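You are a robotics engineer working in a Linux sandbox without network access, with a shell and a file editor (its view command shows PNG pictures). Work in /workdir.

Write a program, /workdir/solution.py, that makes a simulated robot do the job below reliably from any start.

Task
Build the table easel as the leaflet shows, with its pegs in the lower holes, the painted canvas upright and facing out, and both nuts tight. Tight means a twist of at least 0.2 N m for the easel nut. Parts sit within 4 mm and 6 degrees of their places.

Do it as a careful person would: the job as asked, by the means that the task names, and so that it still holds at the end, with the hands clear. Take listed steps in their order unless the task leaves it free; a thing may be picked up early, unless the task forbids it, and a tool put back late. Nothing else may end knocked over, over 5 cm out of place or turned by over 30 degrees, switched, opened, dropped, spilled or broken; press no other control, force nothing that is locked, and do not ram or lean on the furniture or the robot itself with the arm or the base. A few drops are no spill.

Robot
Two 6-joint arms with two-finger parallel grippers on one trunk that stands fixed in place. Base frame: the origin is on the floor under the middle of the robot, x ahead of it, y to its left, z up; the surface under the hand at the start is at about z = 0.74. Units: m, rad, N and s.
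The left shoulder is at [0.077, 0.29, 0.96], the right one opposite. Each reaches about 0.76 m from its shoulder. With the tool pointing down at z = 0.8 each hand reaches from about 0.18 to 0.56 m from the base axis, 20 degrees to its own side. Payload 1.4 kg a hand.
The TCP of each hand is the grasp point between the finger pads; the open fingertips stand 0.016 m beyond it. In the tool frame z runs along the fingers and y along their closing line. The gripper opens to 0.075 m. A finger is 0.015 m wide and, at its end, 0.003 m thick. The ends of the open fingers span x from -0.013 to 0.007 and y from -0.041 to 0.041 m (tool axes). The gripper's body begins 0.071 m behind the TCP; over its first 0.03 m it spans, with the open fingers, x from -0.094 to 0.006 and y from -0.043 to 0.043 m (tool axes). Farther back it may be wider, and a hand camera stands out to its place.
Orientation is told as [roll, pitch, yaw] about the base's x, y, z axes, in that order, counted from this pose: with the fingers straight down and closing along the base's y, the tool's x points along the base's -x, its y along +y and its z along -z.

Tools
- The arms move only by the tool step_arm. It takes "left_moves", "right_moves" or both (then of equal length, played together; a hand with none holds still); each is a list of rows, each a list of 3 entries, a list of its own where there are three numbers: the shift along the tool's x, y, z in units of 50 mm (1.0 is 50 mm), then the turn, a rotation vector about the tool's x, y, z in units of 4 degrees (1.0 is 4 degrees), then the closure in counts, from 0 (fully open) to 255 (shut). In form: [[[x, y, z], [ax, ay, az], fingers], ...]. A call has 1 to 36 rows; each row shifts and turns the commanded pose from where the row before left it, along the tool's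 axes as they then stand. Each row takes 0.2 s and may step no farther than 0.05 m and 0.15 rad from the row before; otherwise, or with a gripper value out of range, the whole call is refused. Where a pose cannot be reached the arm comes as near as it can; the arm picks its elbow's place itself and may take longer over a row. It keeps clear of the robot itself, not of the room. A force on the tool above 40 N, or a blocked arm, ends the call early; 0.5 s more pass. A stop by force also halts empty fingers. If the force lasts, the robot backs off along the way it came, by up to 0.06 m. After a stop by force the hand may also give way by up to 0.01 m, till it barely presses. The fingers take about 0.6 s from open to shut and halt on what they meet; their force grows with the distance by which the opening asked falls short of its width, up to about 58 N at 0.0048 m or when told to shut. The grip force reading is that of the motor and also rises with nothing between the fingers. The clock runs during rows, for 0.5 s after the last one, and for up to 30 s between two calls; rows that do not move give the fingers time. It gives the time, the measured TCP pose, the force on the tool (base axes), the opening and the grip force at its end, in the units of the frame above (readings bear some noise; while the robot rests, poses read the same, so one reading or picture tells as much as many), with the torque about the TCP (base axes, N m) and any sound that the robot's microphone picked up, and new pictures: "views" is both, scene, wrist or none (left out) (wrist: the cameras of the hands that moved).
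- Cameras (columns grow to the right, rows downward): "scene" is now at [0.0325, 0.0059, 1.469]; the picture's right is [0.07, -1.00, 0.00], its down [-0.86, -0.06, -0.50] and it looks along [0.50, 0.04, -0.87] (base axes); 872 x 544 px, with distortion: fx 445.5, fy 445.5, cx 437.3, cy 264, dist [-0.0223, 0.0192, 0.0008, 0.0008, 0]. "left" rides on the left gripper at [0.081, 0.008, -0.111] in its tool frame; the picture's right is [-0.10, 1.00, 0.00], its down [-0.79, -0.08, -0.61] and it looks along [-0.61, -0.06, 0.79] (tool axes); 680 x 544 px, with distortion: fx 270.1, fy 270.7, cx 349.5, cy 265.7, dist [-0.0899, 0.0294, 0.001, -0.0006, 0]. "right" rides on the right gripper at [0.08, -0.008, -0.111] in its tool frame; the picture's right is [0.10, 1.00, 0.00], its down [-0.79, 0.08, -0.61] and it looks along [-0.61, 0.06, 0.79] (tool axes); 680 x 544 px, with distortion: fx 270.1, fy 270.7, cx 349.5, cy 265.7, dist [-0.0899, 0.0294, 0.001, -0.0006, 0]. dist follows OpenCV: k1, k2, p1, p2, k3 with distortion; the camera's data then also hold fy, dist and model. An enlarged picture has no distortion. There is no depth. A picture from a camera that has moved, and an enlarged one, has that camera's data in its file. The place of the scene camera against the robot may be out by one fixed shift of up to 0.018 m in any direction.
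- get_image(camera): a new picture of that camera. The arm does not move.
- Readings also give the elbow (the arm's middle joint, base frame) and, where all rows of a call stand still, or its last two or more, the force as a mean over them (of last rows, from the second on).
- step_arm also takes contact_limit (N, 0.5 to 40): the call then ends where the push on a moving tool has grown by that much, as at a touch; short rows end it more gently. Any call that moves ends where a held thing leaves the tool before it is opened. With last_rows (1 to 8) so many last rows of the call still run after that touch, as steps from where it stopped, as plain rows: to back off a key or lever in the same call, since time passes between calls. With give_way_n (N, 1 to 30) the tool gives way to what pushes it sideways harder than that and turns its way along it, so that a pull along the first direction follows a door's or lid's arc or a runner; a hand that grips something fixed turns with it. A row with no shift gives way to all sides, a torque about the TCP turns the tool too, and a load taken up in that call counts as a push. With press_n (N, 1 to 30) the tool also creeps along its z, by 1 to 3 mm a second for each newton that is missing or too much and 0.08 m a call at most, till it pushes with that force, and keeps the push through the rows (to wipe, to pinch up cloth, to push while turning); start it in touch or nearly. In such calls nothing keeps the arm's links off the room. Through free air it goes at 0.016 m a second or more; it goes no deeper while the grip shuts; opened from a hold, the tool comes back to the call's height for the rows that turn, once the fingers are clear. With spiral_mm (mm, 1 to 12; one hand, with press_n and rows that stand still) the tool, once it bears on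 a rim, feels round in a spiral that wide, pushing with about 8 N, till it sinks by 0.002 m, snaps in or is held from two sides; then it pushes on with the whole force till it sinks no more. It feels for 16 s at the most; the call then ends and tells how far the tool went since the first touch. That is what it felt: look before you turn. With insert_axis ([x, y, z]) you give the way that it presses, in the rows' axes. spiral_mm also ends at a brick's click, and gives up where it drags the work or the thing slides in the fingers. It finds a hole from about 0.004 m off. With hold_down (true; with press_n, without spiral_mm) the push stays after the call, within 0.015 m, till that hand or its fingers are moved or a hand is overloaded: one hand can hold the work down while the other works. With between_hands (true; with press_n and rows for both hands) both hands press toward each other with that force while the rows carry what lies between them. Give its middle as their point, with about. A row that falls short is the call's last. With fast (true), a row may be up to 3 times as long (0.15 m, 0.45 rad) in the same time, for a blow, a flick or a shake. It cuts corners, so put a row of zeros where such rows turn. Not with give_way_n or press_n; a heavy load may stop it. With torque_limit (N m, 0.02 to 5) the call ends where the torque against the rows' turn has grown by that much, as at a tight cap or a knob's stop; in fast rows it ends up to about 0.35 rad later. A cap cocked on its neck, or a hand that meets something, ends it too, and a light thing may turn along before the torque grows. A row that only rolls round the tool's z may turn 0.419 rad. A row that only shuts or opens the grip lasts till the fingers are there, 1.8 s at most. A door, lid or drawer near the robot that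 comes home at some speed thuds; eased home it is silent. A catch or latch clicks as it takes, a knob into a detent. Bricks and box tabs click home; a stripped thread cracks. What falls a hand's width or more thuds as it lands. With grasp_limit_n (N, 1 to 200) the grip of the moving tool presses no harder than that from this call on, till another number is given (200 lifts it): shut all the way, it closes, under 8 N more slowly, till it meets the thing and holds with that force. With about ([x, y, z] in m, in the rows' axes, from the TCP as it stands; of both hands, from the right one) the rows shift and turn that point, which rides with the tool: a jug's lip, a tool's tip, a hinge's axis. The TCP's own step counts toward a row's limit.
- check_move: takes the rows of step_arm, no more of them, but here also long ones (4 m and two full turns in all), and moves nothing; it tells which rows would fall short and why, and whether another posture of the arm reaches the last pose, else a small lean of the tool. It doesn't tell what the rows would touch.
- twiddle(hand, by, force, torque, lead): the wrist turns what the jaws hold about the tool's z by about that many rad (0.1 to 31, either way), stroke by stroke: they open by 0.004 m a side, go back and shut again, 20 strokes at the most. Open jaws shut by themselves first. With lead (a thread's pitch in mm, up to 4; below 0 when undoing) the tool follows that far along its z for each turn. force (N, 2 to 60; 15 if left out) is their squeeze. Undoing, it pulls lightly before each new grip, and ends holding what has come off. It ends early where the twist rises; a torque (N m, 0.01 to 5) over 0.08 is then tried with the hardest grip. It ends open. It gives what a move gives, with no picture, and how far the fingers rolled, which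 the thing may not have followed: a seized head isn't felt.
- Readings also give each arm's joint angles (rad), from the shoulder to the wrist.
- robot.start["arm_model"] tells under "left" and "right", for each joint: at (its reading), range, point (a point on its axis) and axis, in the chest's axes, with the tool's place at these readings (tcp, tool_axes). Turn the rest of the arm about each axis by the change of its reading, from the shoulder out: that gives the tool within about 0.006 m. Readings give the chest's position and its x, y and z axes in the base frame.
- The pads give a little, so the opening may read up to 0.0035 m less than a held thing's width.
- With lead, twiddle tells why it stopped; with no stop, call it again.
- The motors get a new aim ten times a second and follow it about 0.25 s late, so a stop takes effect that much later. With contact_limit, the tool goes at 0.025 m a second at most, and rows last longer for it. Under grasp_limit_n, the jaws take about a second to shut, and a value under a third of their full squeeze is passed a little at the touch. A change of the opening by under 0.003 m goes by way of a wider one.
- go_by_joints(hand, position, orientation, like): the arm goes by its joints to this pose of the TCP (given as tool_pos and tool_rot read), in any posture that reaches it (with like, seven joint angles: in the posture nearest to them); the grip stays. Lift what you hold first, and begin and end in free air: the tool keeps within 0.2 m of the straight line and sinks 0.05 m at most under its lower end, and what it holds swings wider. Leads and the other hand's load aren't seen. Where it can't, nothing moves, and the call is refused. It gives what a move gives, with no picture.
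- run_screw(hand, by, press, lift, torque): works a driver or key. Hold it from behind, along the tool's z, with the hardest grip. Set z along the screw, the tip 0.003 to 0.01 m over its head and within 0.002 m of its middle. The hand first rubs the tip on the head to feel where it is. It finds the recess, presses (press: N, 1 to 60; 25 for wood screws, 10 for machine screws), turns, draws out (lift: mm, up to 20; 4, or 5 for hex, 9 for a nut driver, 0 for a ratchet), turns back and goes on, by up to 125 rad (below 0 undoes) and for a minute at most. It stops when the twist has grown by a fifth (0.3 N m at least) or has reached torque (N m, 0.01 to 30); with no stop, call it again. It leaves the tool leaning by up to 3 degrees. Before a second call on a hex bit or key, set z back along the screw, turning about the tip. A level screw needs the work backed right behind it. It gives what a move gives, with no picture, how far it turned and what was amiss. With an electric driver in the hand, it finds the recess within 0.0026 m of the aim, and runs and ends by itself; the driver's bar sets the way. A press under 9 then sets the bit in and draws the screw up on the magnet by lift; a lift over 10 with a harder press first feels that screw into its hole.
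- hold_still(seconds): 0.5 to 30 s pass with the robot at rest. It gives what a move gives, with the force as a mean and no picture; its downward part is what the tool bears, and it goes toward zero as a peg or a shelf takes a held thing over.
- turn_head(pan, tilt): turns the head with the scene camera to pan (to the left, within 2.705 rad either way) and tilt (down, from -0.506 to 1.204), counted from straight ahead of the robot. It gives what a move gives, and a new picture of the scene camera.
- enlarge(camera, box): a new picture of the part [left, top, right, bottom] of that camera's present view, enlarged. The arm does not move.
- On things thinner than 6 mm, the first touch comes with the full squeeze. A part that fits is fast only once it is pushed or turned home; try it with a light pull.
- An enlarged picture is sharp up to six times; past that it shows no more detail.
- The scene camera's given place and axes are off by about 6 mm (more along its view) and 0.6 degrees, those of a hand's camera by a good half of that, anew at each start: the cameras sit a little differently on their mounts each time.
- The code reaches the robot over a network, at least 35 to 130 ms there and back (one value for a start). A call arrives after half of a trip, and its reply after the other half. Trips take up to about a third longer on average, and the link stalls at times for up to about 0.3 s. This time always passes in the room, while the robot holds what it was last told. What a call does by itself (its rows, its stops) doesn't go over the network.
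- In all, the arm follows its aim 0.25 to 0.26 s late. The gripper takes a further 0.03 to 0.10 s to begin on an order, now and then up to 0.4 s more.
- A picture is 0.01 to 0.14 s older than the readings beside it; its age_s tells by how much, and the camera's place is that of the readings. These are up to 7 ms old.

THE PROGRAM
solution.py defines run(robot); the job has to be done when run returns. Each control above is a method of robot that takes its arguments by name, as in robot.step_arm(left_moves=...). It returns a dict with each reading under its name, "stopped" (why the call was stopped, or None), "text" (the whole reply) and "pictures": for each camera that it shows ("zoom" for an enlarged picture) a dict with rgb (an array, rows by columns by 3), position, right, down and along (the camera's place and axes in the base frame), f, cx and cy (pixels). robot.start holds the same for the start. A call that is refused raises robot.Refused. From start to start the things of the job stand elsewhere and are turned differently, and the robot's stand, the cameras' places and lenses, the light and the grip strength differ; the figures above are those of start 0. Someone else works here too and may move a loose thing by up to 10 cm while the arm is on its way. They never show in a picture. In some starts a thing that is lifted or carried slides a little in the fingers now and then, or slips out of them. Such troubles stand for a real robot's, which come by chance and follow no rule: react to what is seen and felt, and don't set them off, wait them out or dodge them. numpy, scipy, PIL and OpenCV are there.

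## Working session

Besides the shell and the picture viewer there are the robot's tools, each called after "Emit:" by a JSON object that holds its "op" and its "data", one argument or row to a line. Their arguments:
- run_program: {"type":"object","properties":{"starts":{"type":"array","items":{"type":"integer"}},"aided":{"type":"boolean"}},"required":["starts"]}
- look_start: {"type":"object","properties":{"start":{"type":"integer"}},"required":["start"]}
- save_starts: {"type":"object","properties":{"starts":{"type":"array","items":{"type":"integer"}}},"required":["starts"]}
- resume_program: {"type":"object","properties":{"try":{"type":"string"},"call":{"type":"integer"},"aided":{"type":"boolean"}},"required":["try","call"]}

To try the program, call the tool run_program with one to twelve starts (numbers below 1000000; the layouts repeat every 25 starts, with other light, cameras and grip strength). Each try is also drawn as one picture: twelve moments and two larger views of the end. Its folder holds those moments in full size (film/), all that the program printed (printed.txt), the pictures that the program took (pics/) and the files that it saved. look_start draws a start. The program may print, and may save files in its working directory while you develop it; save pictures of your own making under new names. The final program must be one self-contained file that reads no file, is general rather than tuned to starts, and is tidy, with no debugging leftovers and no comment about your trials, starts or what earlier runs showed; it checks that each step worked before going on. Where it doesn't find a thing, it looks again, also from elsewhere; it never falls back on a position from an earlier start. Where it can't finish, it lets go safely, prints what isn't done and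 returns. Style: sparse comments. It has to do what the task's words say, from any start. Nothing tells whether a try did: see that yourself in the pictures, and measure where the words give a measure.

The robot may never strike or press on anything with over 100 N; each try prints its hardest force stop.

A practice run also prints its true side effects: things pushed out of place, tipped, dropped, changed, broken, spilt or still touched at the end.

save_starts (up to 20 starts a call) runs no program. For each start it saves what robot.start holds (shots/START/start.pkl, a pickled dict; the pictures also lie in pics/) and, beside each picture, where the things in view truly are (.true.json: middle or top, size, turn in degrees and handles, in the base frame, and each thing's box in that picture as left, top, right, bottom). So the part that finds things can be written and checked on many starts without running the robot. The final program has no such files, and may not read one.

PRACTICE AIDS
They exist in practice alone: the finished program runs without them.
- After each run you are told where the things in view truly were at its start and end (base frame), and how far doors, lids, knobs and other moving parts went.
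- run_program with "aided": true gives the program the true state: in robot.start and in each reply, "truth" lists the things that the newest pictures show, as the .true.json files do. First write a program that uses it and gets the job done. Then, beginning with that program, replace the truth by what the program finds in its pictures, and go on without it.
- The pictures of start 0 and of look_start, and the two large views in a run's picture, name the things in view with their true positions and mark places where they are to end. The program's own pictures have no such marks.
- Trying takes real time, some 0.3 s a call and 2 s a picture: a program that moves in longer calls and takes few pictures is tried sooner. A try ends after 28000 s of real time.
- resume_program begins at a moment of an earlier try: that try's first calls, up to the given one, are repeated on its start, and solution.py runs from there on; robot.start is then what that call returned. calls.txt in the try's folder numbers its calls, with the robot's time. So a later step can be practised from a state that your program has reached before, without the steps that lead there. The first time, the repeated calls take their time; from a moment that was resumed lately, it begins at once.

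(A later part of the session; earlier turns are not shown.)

```bash
cd /workdir/runs; for s in 13 14 15 17 18 19 20 21 22 23; do echo "== $s"; awk '/MARK done ledge/{f=1} f&&/MARK (done|over) canvas/{exit} f' 037_start$s/log.txt | grep -v "MARK\|relocate\|found" | cut -c1-130 | head -12; done; grep -h "fetch canvas" 036*/log.txt 03[0-5]*/log.txt | cut -c1-120
```

```text
== 13
509 828s fetch canvas left 3.268 15 [-0.0921  0.0001  0.1169] [ 0.766   0.2614 -0.5872]
520 866s take canvas [-1.0 1.0 0.1|-0.3 -0.1 0.2]
523 868s width 0.0238 0.014
527 873s width 0.0183 0.014
530 873s TROUBLE the canvas is not to be seen in the hand
537 890s feel 0.5 [4.2 -0.0 2.1|0.5 2.6 -0.4]
538 890s vantage 1.821 0.7567 20
== 14
470 817s fetch canvas right 2.136 6 [-0.0066 -0.0007  0.1193] [ 0.5     0.2387 -0.8325]
478 848s TROUBLE the canvas lies otherwise than it seemed
482 861s fetch meeting right 6.293 4.793 [ 0.3078 -0.0555  0.8976]
497 890s take canvas [-2.1 -0.6 -2.3|0.2 -0.1 -0.2]
499 892s width 0.0134 0.014
502 895s feel 0.5 [0.2 0.1 0.0|-0.3 -0.1 0.1]
506 912s feel 0.5 [-0.1 0.0 -0.1|0.0 -0.2 -0.1]
512 924s take canvas [-1.0 -1.1 -0.9|0.3 -0.3 0.2]
514 926s width 0.0134 0.014
518 929s feel 0.5 [1.7 0.4 -0.7|-0.3 2.2 0.1]
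525 956s feel 0.5 [0.2 0.1 -0.7|0.1 0.2 -0.1]
526 956s vantage 40.85 0.8672 26
== 15
842 1284s fetch canvas right 2.481 5 [-0.0216 -0.001   0.1192] [ 0.5     0.3522 -0.7912]
850 1312s TROUBLE a part is not where it was
860 1325s fetch canvas right 3.147 5 [-0.0216 -0.001   0.1192] [ 0.5     0.3522 -0.7912]
870 1348s take canvas [-0.6 -0.2 -0.4|-0.2 -0.0 -0.3]
873 1350s width 0.0234 0.014
877 1356s width 0.0164 0.014
880 1356s TROUBLE the canvas is not to be seen in the hand
887 1366s feel 0.5 [0.6 -0.9 6.5|1.0 8.5 0.1]
888 1366s vantage 2.053 0.7272 20
== 17
485 787s fetch meeting right 8.958 inf [ 0.3388 -0.0349  0.7958]
495 816s take canvas [0.3 -0.4 -0.1|0.1 0.1 -0.1]
497 818s width 0.0313 0.014
498 819s STOPPED step_arm stopped in row 4 (right hand): the held thing left the tool; the commanded pose is now the measured one
498 819s TROUBLE the right arm was stopped: stopped in row 4 (right hand): the held thing left the tool; the commanded pose is now
502 823s dropped canvas [ 0.7142 -0.1745  0.8897]
515 838s fetch meeting right 8.982 inf [ 0.3388 -0.0349  0.7958]
520 854s TROUBLE a part is not where it was
530 866s fetch meeting right 8.984 inf [0.275  0.0013 0.7939]
535 882s TROUBLE a part is not where it was
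545 895s fetch meeting right 9.021 inf [ 0.3388 -0.0349  0.7958]
550 911s TROUBLE a part is not where it was
== 18
475 777s fetch canvas right 0.5743 62 [-0.0056  0.      0.1205] [ 0.342   0.     -0.9397]
487 810s take canvas [-0.9 0.6 -0.2|-0.2 -0.0 0.1]
489 811s width 0.0134 0.014
491 813s feel 0.5 [-0.7 -0.1 -0.8|-0.1 0.2 -0.0]
494 822s feel 0.5 [-0.5 -0.0 0.0|-0.0 0.4 0.0]
495 822s vantage 1.462 0.7713 25
== 19
626 987s fetch canvas right 1.21 30 [-0.0206 -0.0005  0.1205] [ 0.342   0.1308 -0.9305]
637 1021s take canvas [0.5 0.8 -0.2|-0.2 0.1 -0.1]
640 1023s width 0.0146 0.014
641 1026s STOPPED step_arm stopped in row 7 (right hand): the held thing left the tool; the commanded pose is now the measured one
641 1026s TROUBLE the canvas slipped out of the fingers
645 1029s dropped canvas [ 0.5461 -0.271   0.9071]
659 1045s fetch canvas right 1.621 28 [-0.0066 -0.0007  0.1193] [ 0.5     0.2387 -0.8325]
664 1061s TROUBLE a part is not where it was
674 1072s fetch canvas right 1.774 28 [-0.0216 -0.0007  0.1193] [ 0.5     0.2387 -0.8325]
679 1088s TROUBLE a part is not where it was
689 1100s fetch canvas right 1.775 28 [ 0.0084 -0.0007  0.1193] [ 0.5     0.2387 -0.8325]
694 1116s TROUBLE a part is not where it was
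== 20
475 817s fetch canvas right 1.198 30 [-0.0066 -0.0003  0.1194] [ 0.5     0.1205 -0.8576]
485 848s take canvas [-0.4 1.0 -0.1|-0.2 0.0 0.0]
487 851s width 0.0151 0.014
490 855s width 0.0135 0.014
491 855s feel 0.5 [-0.2 -0.2 -0.0|0.4 -0.1 0.0]
494 862s feel 0.5 [-0.5 -0.1 0.2|-0.0 0.5 0.1]
495 862s vantage 6.79 1.051 27
== 21
665 969s fetch canvas right 1.506 33 [-0.0056 -0.001   0.1204] [ 0.342   0.259  -0.9033]
672 997s lost right None
673 997s TROUBLE a part is not where it was
683 1011s fetch canvas right 1.667 31 [-0.0206 -0.001   0.1204] [ 0.342   0.259  -0.9033]
696 1038s take canvas [-0.4 -0.1 -0.1|0.0 -0.1 0.1]
699 1040s width 0.019 0.014
703 1045s width 0.0136 0.014
704 1045s feel 0.5 [-0.6 -0.4 2.6|2.2 3.9 0.1]
707 1054s feel 0.5 [-0.3 -0.3 -0.4|-0.5 0.5 0.2]
708 1054s vantage 1.139 0.6791 25
== 22
1111 1763s fetch canvas right 1.046 47 [-0.0056 -0.0005  0.1205] [ 0.342   0.1308 -0.9305]
1125 1802s take canvas [-1.2 -0.0 -3.1|-0.0 0.0 0.0]
1128 1804s width 0.0146 0.014
1132 1809s width 0.0132 0.014
1133 1809s feel 0.5 [0.9 -0.5 -0.2|0.5 -0.4 -0.0]
1136 1817s feel 0.5 [-0.5 -0.0 0.4|-0.0 0.6 -0.0]
1137 1817s vantage 1.443 0.6859 28
== 23
438 736s fetch canvas right 2.705 9 [-0.0216 -0.001   0.1192] [ 0.5     0.3522 -0.7912]
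447 765s take canvas [-0.4 -0.6 0.6|0.2 0.1 0.2]
451 769s width 0.023 0.014
452 771s STOPPED step_arm stopped in row 5 (right hand): the held thing left the tool; the commanded pose is now the measured one
452 771s TROUBLE the right arm was stopped: stopped in row 5 (right hand): the held thing left the tool; the commanded pose is now
456 774s dropped canvas [ 0.5944 -0.1792  0.8916]
470 793s fetch canvas right 3.424 17 [-0.0216 -0.001   0.1192] [ 0.5     0.3522 -0.7912]
475 812s TROUBLE a part is not where it was
485 826s fetch canvas left 3.096 12 [-0.0924  0.0004  0.1155] [ 0.866   0.1378 -0.4806]
490 845s TROUBLE a part is not where it was
500 859s fetch canvas left 3.229 12 [-0.0921  0.0001  0.1169] [ 0.766   0.2614 -0.5872]
510 884s take canvas [0.8 -1.5 0.1|0.2 0.2 -0.2]
553 909s fetch canvas right 1.687 19 [-0.0066 -0.0007  0.1193] [ 0.5     0.2387 -0.8325]
477 779s fetch canvas right 1.367 20 [-0.0066 -0.0003  0.1194] [ 0.5     0.1205 -0.8576]
514 819s fetch canvas right 1.207 38 [-0.0206 -0.0005  0.1205] [ 0.342   0.1308 -0.9305]
487 785s fetch canvas right 1.232 30 [-0.0206 -0.0005  0.1205] [ 0.342   0.1308 -0.9305]
491 802s fetch canvas right 1.233 30 [-0.0206 -0.0005  0.1205] [ 0.342   0.1308 -0.9305]
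492 802s fetch canvas right 1.232 30 [-0.0206 -0.0005  0.1205] [ 0.342   0.1308 -0.9305]
493 802s fetch canvas right 1.231 30 [-0.0206 -0.0005  0.1205] [ 0.342   0.1308 -0.9305]
494 802s fetch canvas right 1.231 30 [-0.0206 -0.0005  0.1205] [ 0.342   0.1308 -0.9305]
495 802s fetch canvas right 1.23 30 [-0.0206 -0.0005  0.1205] [ 0.342   0.1308 -0.9305]
496 802s fetch canvas right 1.23 30 [-0.0206 -0.0005  0.1205] [ 0.342   0.1308 -0.9305]
```

```bash
cd /workdir/runs; show(){ awk -v a=$2 -v b=$3 '$1>=a&&$1<=b' 037_start$1/all.txt | grep -v MARK | grep "canvas\|BAD\|TROUBLE\|lost\|found" | cut -c1-110; }; echo 19; show 19 630 680; echo 23; show 23 440 476; echo 15; show 15 843 851; echo 21;show 21 666 684; grep -A12 "^--- 45[2-6] " 037_start23/replies.txt | grep "^---\|right_gripper\|right_grasp\|right_wrist_force\|right_tool_pos" | tr '\n' ' ' | cut -c1-1200
```

```text
19
633 1016s   pic 172 canvas board OK n116 q0.83 c1.3 [-1.4 0.1 0.4|-0.2 0.1 -0.4]
633 1016s   pic 172 canvas OK n109 q0.98 c2.6 [1.2 0.4 -0.7|-0.1 -0.3 -0.9]
634 1016s   pic 173 canvas OK n170 q1.00 c2.6 [1.2 0.4 -0.9|0.0 -0.2 -0.0]
637 1021s take canvas [0.5 0.8 -0.2|-0.2 0.1 -0.1]
641 1026s TROUBLE the canvas slipped out of the fingers
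645 1029s dropped canvas [ 0.5461 -0.271   0.9071]
659 1045s   pic 175 canvas BAD n199 q0.70 c40.5 [-18.1 -22.1 -5.9|2.6 -0.6 -0.5]
659 1045s fetch canvas right 1.621 28 [-0.0066 -0.0007  0.1193] [ 0.5     0.2387 -0.8325]
663 1061s   pic 176 canvas board OK n71 q0.96 c2.7 [-2.5 2.2 1.4|0.0 -0.1 -0.2]
663 1061s   pic 176 canvas BAD n123 q0.60 c9.4 [-22.0 -0.8 5.3|2.6 1.8 0.4]
664 1061s   pic 177 canvas BAD n148 q0.56 c54.1 [-60.2 -11.5 -10.8|-3.2 4.6 1.0]
664 1061s TROUBLE a part is not where it was
674 1072s   pic 179 canvas BAD n200 q0.67 c33.2 [-18.3 -13.9 -18.1|-4.1 3.0 2.6]
674 1072s fetch canvas right 1.774 28 [-0.0216 -0.0007  0.1193] [ 0.5     0.2387 -0.8325]
678 1088s   pic 180 canvas board OK n87 q0.88 c2.2 [-2.4 1.5 1.3|0.2 0.1 0.1]
678 1088s   pic 180 canvas BAD n126 q0.56 c7.9 [-22.9 -0.9 8.0|2.7 0.3 0.2]
679 1088s   pic 181 canvas BAD n173 q0.50 c23.7 [-31.8 -2.0 -12.0|0.8 7.5 1.3]
679 1088s TROUBLE a part is not where it was
23
444 762s   pic 111 canvas board OK n104 q0.93 c0.4 [-1.1 0.1 -0.1|0.0 0.2 -0.1]
444 762s   pic 111 canvas OK n105 q1.00 c2.3 [1.5 0.5 -1.4|0.0 -0.3 -0.4]
445 762s   pic 112 canvas OK n166 q0.87 c0.8 [0.4 0.4 -0.3|0.1 0.0 -0.0]
447 765s take canvas [-0.4 -0.6 0.6|0.2 0.1 0.2]
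452 771s TROUBLE the right arm was stopped: stopped in row 5 (right hand): the held thing left the tool; the c
456 774s dropped canvas [ 0.5944 -0.1792  0.8916]
470 793s   pic 114 canvas BAD n174 q0.74 c27.8 [-3.8 -14.2 -10.2|0.3 0.7 -0.3]
470 793s fetch canvas right 3.424 17 [-0.0216 -0.001   0.1192] [ 0.5     0.3522 -0.7912]
474 812s   pic 115 canvas board OK n89 q0.94 c6.6 [-0.8 4.2 0.4|0.0 0.3 -0.7]
474 812s   pic 115 canvas BAD n122 q0.56 c3.9 [-7.9 -1.5 -2.0|2.8 -2.4 -0.4]
475 812s   pic 116 canvas BAD n170 q0.57 c20.9 [-28.7 -0.7 -6.9|2.7 5.0 0.8]
475 812s TROUBLE a part is not where it was
15
849 1312s   pic 189 canvas board OK n103 q0.94 c9.7 [3.0 -6.0 0.0|-0.1 0.1 0.3]
849 1312s   pic 189 canvas BAD n100 q1.00 c35.0 [3.4 -5.7 -1.2|0.0 -0.3 0.4]
850 1312s   pic 190 canvas BAD n164 q0.99 c35.9 [4.0 -5.6 -1.1|-0.0 -0.4 0.3]
850 1312s TROUBLE a part is not where it was
21
672 997s   pic 186 canvas board BAD n97 q0.63 c24.0 [5.0 -1.2 8.1|-0.7 -0.6 0.5]
672 997s   pic 186 nut BAD n42 q0.23 c0.5 [0.3 0.6 0.3|-0.1 0.0 0.0]
672 997s   pic 186 canvas BAD n122 q0.84 c27.7 [0.6 -1.3 2.0|-2.0 -1.9 2.1]
672 997s   pic 186 canvas board+nut.. OK n298 q0.77 c9.9 [6.1 -0.7 6.0|-1.8 -2.4 2.1]
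672 997s   pic 186 canvas board OK n100 q0.90 c1.1 [-0.7 0.4 2.1|-0.2 0.1 0.3]
672 997s   pic 186 nut BAD n36 q0.30 c4.3 [-0.2 -3.2 2.1|-0.2 0.2 0.2]
672 997s   pic 186 nut BAD n41 q0.58 c0.1 [0.4 1.4 -0.1|0.1 -0.2 -0.0]
672 997s   pic 186 canvas OK n119 q1.00 c1.3 [-0.8 -0.0 0.6|-0.3 -0.5 -0.1]
672 997s   pic 186 canvas board OK n102 q0.86 c10.0 [5.2 -2.1 8.4|-2.3 -1.7 1.9]
672 997s   pic 186 nut BAD n39 q0.55 c14.3 [-2.4 7.4 -5.0|0.8 -0.3 -0.6]
672 997s   pic 186 nut BAD n40 q0.59 c0.6 [1.6 -0.2 0.3|0.2 -0.0 0.1]
672 997s   pic 186 canvas OK n124 q0.97 c3.0 [-1.2 1.8 0.7|0.0 -0.9 0.3]
672 997s   pic 186 canvas board BAD n100 q0.88 c39.2 [4.5 -0.6 10.6|-1.5 -0.9 2.7]
672 997s   pic 186 nut BAD n42 q0.54 c4.7 [-2.9 -0.5 3.0|0.7 0.1 0.1]
672 997s   pic 186 canvas OK n123 q0.91 c19.3 [-1.4 -0.9 2.7|-2.1 -1.7 2.3]
672 997s   pic 186 canvas board BAD n90 q0.56 c26.5 [10.7 3.1 6.2|-1.4 -1.1 0.0]
672 997s   pic 186 nut BAD n40 q0.33 c1.9 [3.3 3.0 -0.8|0.4 -0.2 0.4]
672 997s   pic 186 canvas BAD n93 q0.74 c29.6 [-8.5 6.3 -4.0|-2.9 -0.5 3.1]
672 997s   pic 186 canvas OK n123 q0.97 c7.6 [1.0 -1.0 2.7|-1.9 -2.4 2.1]
672 997s   pic 186 canvas board OK n97 q0.89 c2.4 [1.3 -0.3 4.0|-0.6 -0.3 0.5]
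672 997s   pic 186 nut BAD n38 q0.47 c3.7 [-0.2 5.1 -0.7|0.5 -0.0 -0.4]
672 997s   pic 186 nut BAD n41 q0.58 c0.4 [0.3 2.0 0.8|0.0 -0.1 -0.1]
672 997s lost right None
673 997s   pic 187 canvas BAD n199 q0.95 c28.1 [2.6 -0.9 2.2|-2.0 -1.5 2.4]
673 997s TROUBLE a part is not where it was
683 1011s   pic 189 canvas OK n171 q1.00 c3.3 [0.9 1.1 2.2|-1.7 -2.0 2.1]
683 1011s   pic 189 nut BAD n65 q0.41 c1.3 [-0.1 -2.6 0.5|0.2 0.4 -0.0]
683 1011s found [] missing ['nut']
683 1011s fetch canvas right 1.667 31 [-0.0206 -0.001   0.1204] [ 0.342   0.259  -0.9033]
--- 452 step_arm right_tool_pos: [0.5944, -0.1706, 0.8953] right_wrist_force: [2.0, 1.7, 1.3] --- 453 go_by_joints right_tool_pos: [0.5959, -0.1699, 0.897] right_wrist_force: [2.2, 1.5, 2.9] --- 454 go_by_joints right_tool_pos: [0.596, -0.1694, 0.8974] right_wrist_force: [-0.3, 0.6, 0.4] --- 455 step_arm right_tool_pos: [0.5965, -0.1696, 0.8977] right_wrist_force: [0.6, 0.7, -0.6] --- 456 step_arm right_tool_pos: [0.5965, -0.1696, 0.8978] 
```

```bash
cd /workdir; cat dev/sh.py; python - <<'EOF'
import cv2,numpy as np
L=[('037_start19',173),('037_start19',176),('037_start19',177),('037_start23',112),('037_start23',115),('037_start23',116),('037_start21',186),('037_start21',187),('037_start17',None)]
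import glob
ims=[]
for r,n in L:
    f='runs/%s/ov/%03d.jpg'%(r,n) if n else sorted(glob.glob('runs/%s/ov/*.jpg'%r))[-3]
    ims.append(cv2.resize(cv2.imread(f),(544,435)))
cv2.imwrite('pics/s.png',np.vstack([np.hstack(ims[k:k+3]) for k in range(0,9,3)]))
EOF
```

```text
import sys,glob;sys.path.insert(0,'/workdir/dev')
from util import *
# usage: sh.py run cols width pics...
d=glob.glob(f'/workdir/runs/{sys.argv[1]}')[0];N=sys.argv[4:]
F=[f'{d}/ov/{int(n):03d}.jpg' if n.isdigit() else f'{d}/{n}' for n in N]
sheet(F,'/workdir/pics/s.png',int(sys.argv[2]),int(sys.argv[3]),N)
```

View /workdir/pics/s.png

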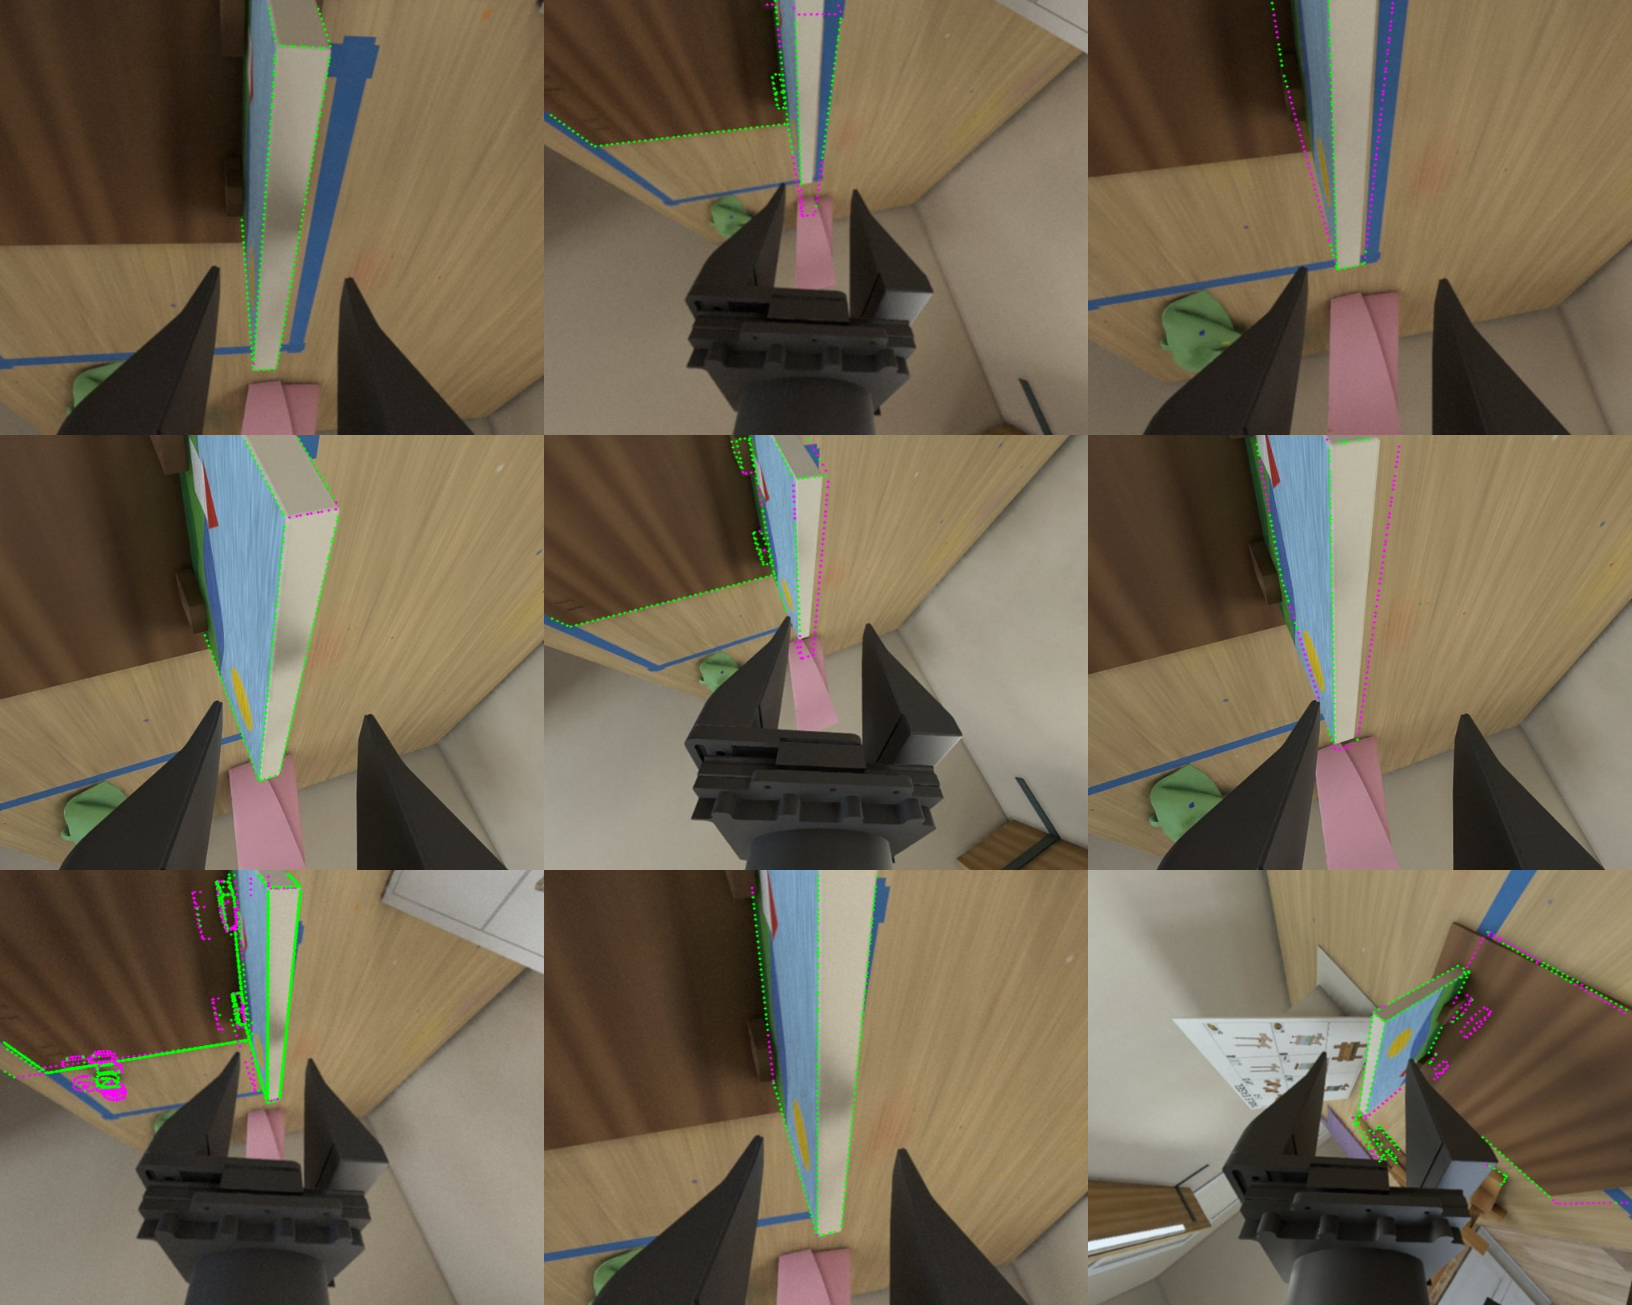

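```bash
cd /workdir/runs; f(){ awk -v a=$2 -v b=$3 '/^--- /{n=$2; if(n>=a&&n<=b)printf "\n%s %s ",$2,$3} n>=a&&n<=b&&$0~"^(time_s|'$4'_(grip|grasp|tool_pos|wrist))"{printf "%s ",substr($0,index($0,":")+1)}' 037_start$1/replies.txt; echo; }; f 23 450 456 right; f 23 512 518 left;  f 17 496 502 right; f 17 575 581 right; f 19 639 644 right; f 15 872 878 right; f 13 522 528 left; grep -h "width" 037_start19/log.txt | tail -3; grep -h " feel" 037_start19/log.txt 037_start23/log.txt | awk '$4>0.5' | cut -c1-80
```

```text
450 step_arm  768.3  [0.5933, -0.1701, 0.8692]  [-0.8, 0.7, 0.7]  0.023  10.3 
451 step_arm  769.1  [0.5932, -0.1702, 0.8692]  [-0.5, 0.4, 1.8]  0.023  10.5 
452 step_arm  770.6  [0.5944, -0.1706, 0.8953]  [2.0, 1.7, 1.3]  0.0112  0.2 
453 go_by_joints  771.5  [0.5959, -0.1699, 0.897]  [2.2, 1.5, 2.9]  0.0  0.7 
454 go_by_joints  772.3  [0.596, -0.1694, 0.8974]  [-0.3, 0.6, 0.4]  0.0  0.8 
455 step_arm  773.3  [0.5965, -0.1696, 0.8977]  [0.6, 0.7, -0.6]  0.0  0.9 
456 step_arm  774.1  [0.5965, -0.1696, 0.8978]  [-1.0, 0.0, -0.1]  0.0  1.2 

512 step_arm  886.6  [0.6056, -0.1057, 0.8707]  [-3.3, 2.5, 0.2]  0.0234  6.0 
513 step_arm  887.4  [0.6055, -0.1057, 0.8708]  [-2.6, 1.7, 0.5]  0.0234  6.7 
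514 step_arm  888.9  [0.6075, -0.1099, 0.9047]  [-1.3, 0.7, 0.1]  0.0141  0.0 
515 go_by_joints  889.8  [0.6069, -0.1086, 0.902]  [-3.1, 1.1, -1.0]  0.0  0.1 
516 step_arm  890.8  [0.61, -0.11, 0.907]  [-0.9, 1.2, -0.5]  0.0  0.1 
517 step_arm  891.6  [0.61, -0.11, 0.9071]  [-1.0, -0.1, 0.0]  0.0  0.1 
518 go_by_joints  892.4  [0.6101, -0.11, 0.9072]  [-1.2, 0.5, -0.3]  0.0  0.1 

496 step_arm  817.0  [0.7176, -0.1739, 0.8604]  [-1.9, -0.9, 2.4]  0.0317  9.0 
497 step_arm  817.9  [0.7175, -0.1739, 0.8605]  [-1.9, 0.2, 1.5]  0.0313  8.3 
498 step_arm  819.1  [0.719, -0.1735, 0.8781]  [-4.2, -0.2, 0.0]  0.0216  0.0 
499 go_by_joints  820.0  [0.7194, -0.1749, 0.8777]  [-4.4, 0.1, 0.9]  0.0094  0.4 
500 go_by_joints  820.8  [0.7218, -0.1745, 0.8817]  [-0.1, -0.4, 1.0]  0.0  39.3 
501 step_arm  821.9  [0.7237, -0.1744, 0.8838]  [3.0, 0.9, 0.2]  0.0  39.3 
502 step_arm  822.8  [0.7236, -0.1741, 0.8836]  [0.5, -0.2, -0.9]  0.0  39.8 

575 step_arm  950.9  [0.7334, -0.1577, 0.8601]  [1.3, 0.1, 1.2]  0.0317  5.5 
576 step_arm  951.8  [0.7334, -0.1577, 0.8601]  [0.8, -0.5, 0.9]  0.0317  5.1 
577 step_arm  953.0  [0.7355, -0.159, 0.8761]  [3.8, 1.4, -1.1]  0.0223  0.4 
578 go_by_joints  953.9  [0.7368, -0.1592, 0.8777]  [3.7, 1.1, 1.6]  0.0104  0.9 
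579 go_by_joints  954.7  [0.7393, -0.158, 0.8805]  [-1.2, 0.1, 0.8]  0.0  18.4 
580 step_arm  955.7  [0.7397, -0.1567, 0.881]  [-3.6, -0.2, 0.0]  0.0  18.3 
581 step_arm  956.6  [0.7396, -0.1573, 0.8814]  [1.2, -0.5, 1.1]  0.0  18.4 

639 step_arm  1022.5  [0.5474, -0.2776, 0.8602]  [1.4, 0.6, 2.4]  0.0146  10.6 
640 step_arm  1023.3  [0.5473, -0.2778, 0.8601]  [-0.4, 0.0, 1.3]  0.0146  10.5 
641 step_arm  1025.8  [0.5469, -0.2774, 0.9029]  [-0.2, 0.3, -0.5]  0.0  37.8 
642 go_by_joints  1026.5  [0.5469, -0.2774, 0.9029]  [-1.0, -0.4, -1.0]  0.0  37.1 
643 go_by_joints  1027.3  [0.5469, -0.2776, 0.903]  [0.6, 0.0, 0.2]  0.0  37.8 
644 step_arm  1028.2  [0.5478, -0.2781, 0.9033]  [2.5, 0.8, -0.7]  0.0  37.5 

872 step_arm  1349.6  [0.6007, -0.1964, 0.8595]  [-1.6, -0.8, 1.6]  0.0234  8.3 
873 step_arm  1350.4  [0.6006, -0.1964, 0.8595]  [-1.3, -0.4, 0.6]  0.0234  7.5 
874 step_arm  1352.9  [0.5922, -0.1968, 0.8972]  [1.0, 0.1, -1.3]  0.0185  8.6 
875 go_by_joints  1353.7  [0.5922, -0.1968, 0.8972]  [0.6, 0.3, -2.8]  0.0185  8.6 
876 step_arm  1355.2  [0.5874, -0.1977, 0.8962]  [5.5, 1.6, 1.7]  0.0164  46.5 
877 step_arm  1356.0  [0.587, -0.1976, 0.8959]  [3.6, 1.4, 2.5]  0.0164  46.7 

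522 step_arm  867.6  [0.6075, -0.0718, 0.8619]  [3.5, -2.0, 1.5]  0.0238  7.5 
523 step_arm  868.4  [0.6076, -0.0715, 0.8615]  [1.4, -0.4, 1.0]  0.0238  7.7 
524 step_arm  870.4  [0.602, -0.0697, 0.8904]  [-0.9, -0.3, -2.7]  0.0206  4.9 
525 go_by_joints  871.2  [0.602, -0.0698, 0.8907]  [-0.5, -0.5, -3.4]  0.0206  4.8 
526 step_arm  872.2  [0.5979, -0.0701, 0.8887]  [2.5, 0.1, 0.6]  0.0183  39.6 
527 step_arm  873.0  [0.5978, -0.0701, 0.8887]  [3.3, -1.7, 0.5]  0.0183  39.1 
579 925s width 0.0454 0.046
640 1023s width 0.0146 0.014
716 1150s width 0 0.014
67 130s feel 3 [0.6 -0.1 3.1|-0.0 -4.5 -0.2]
```

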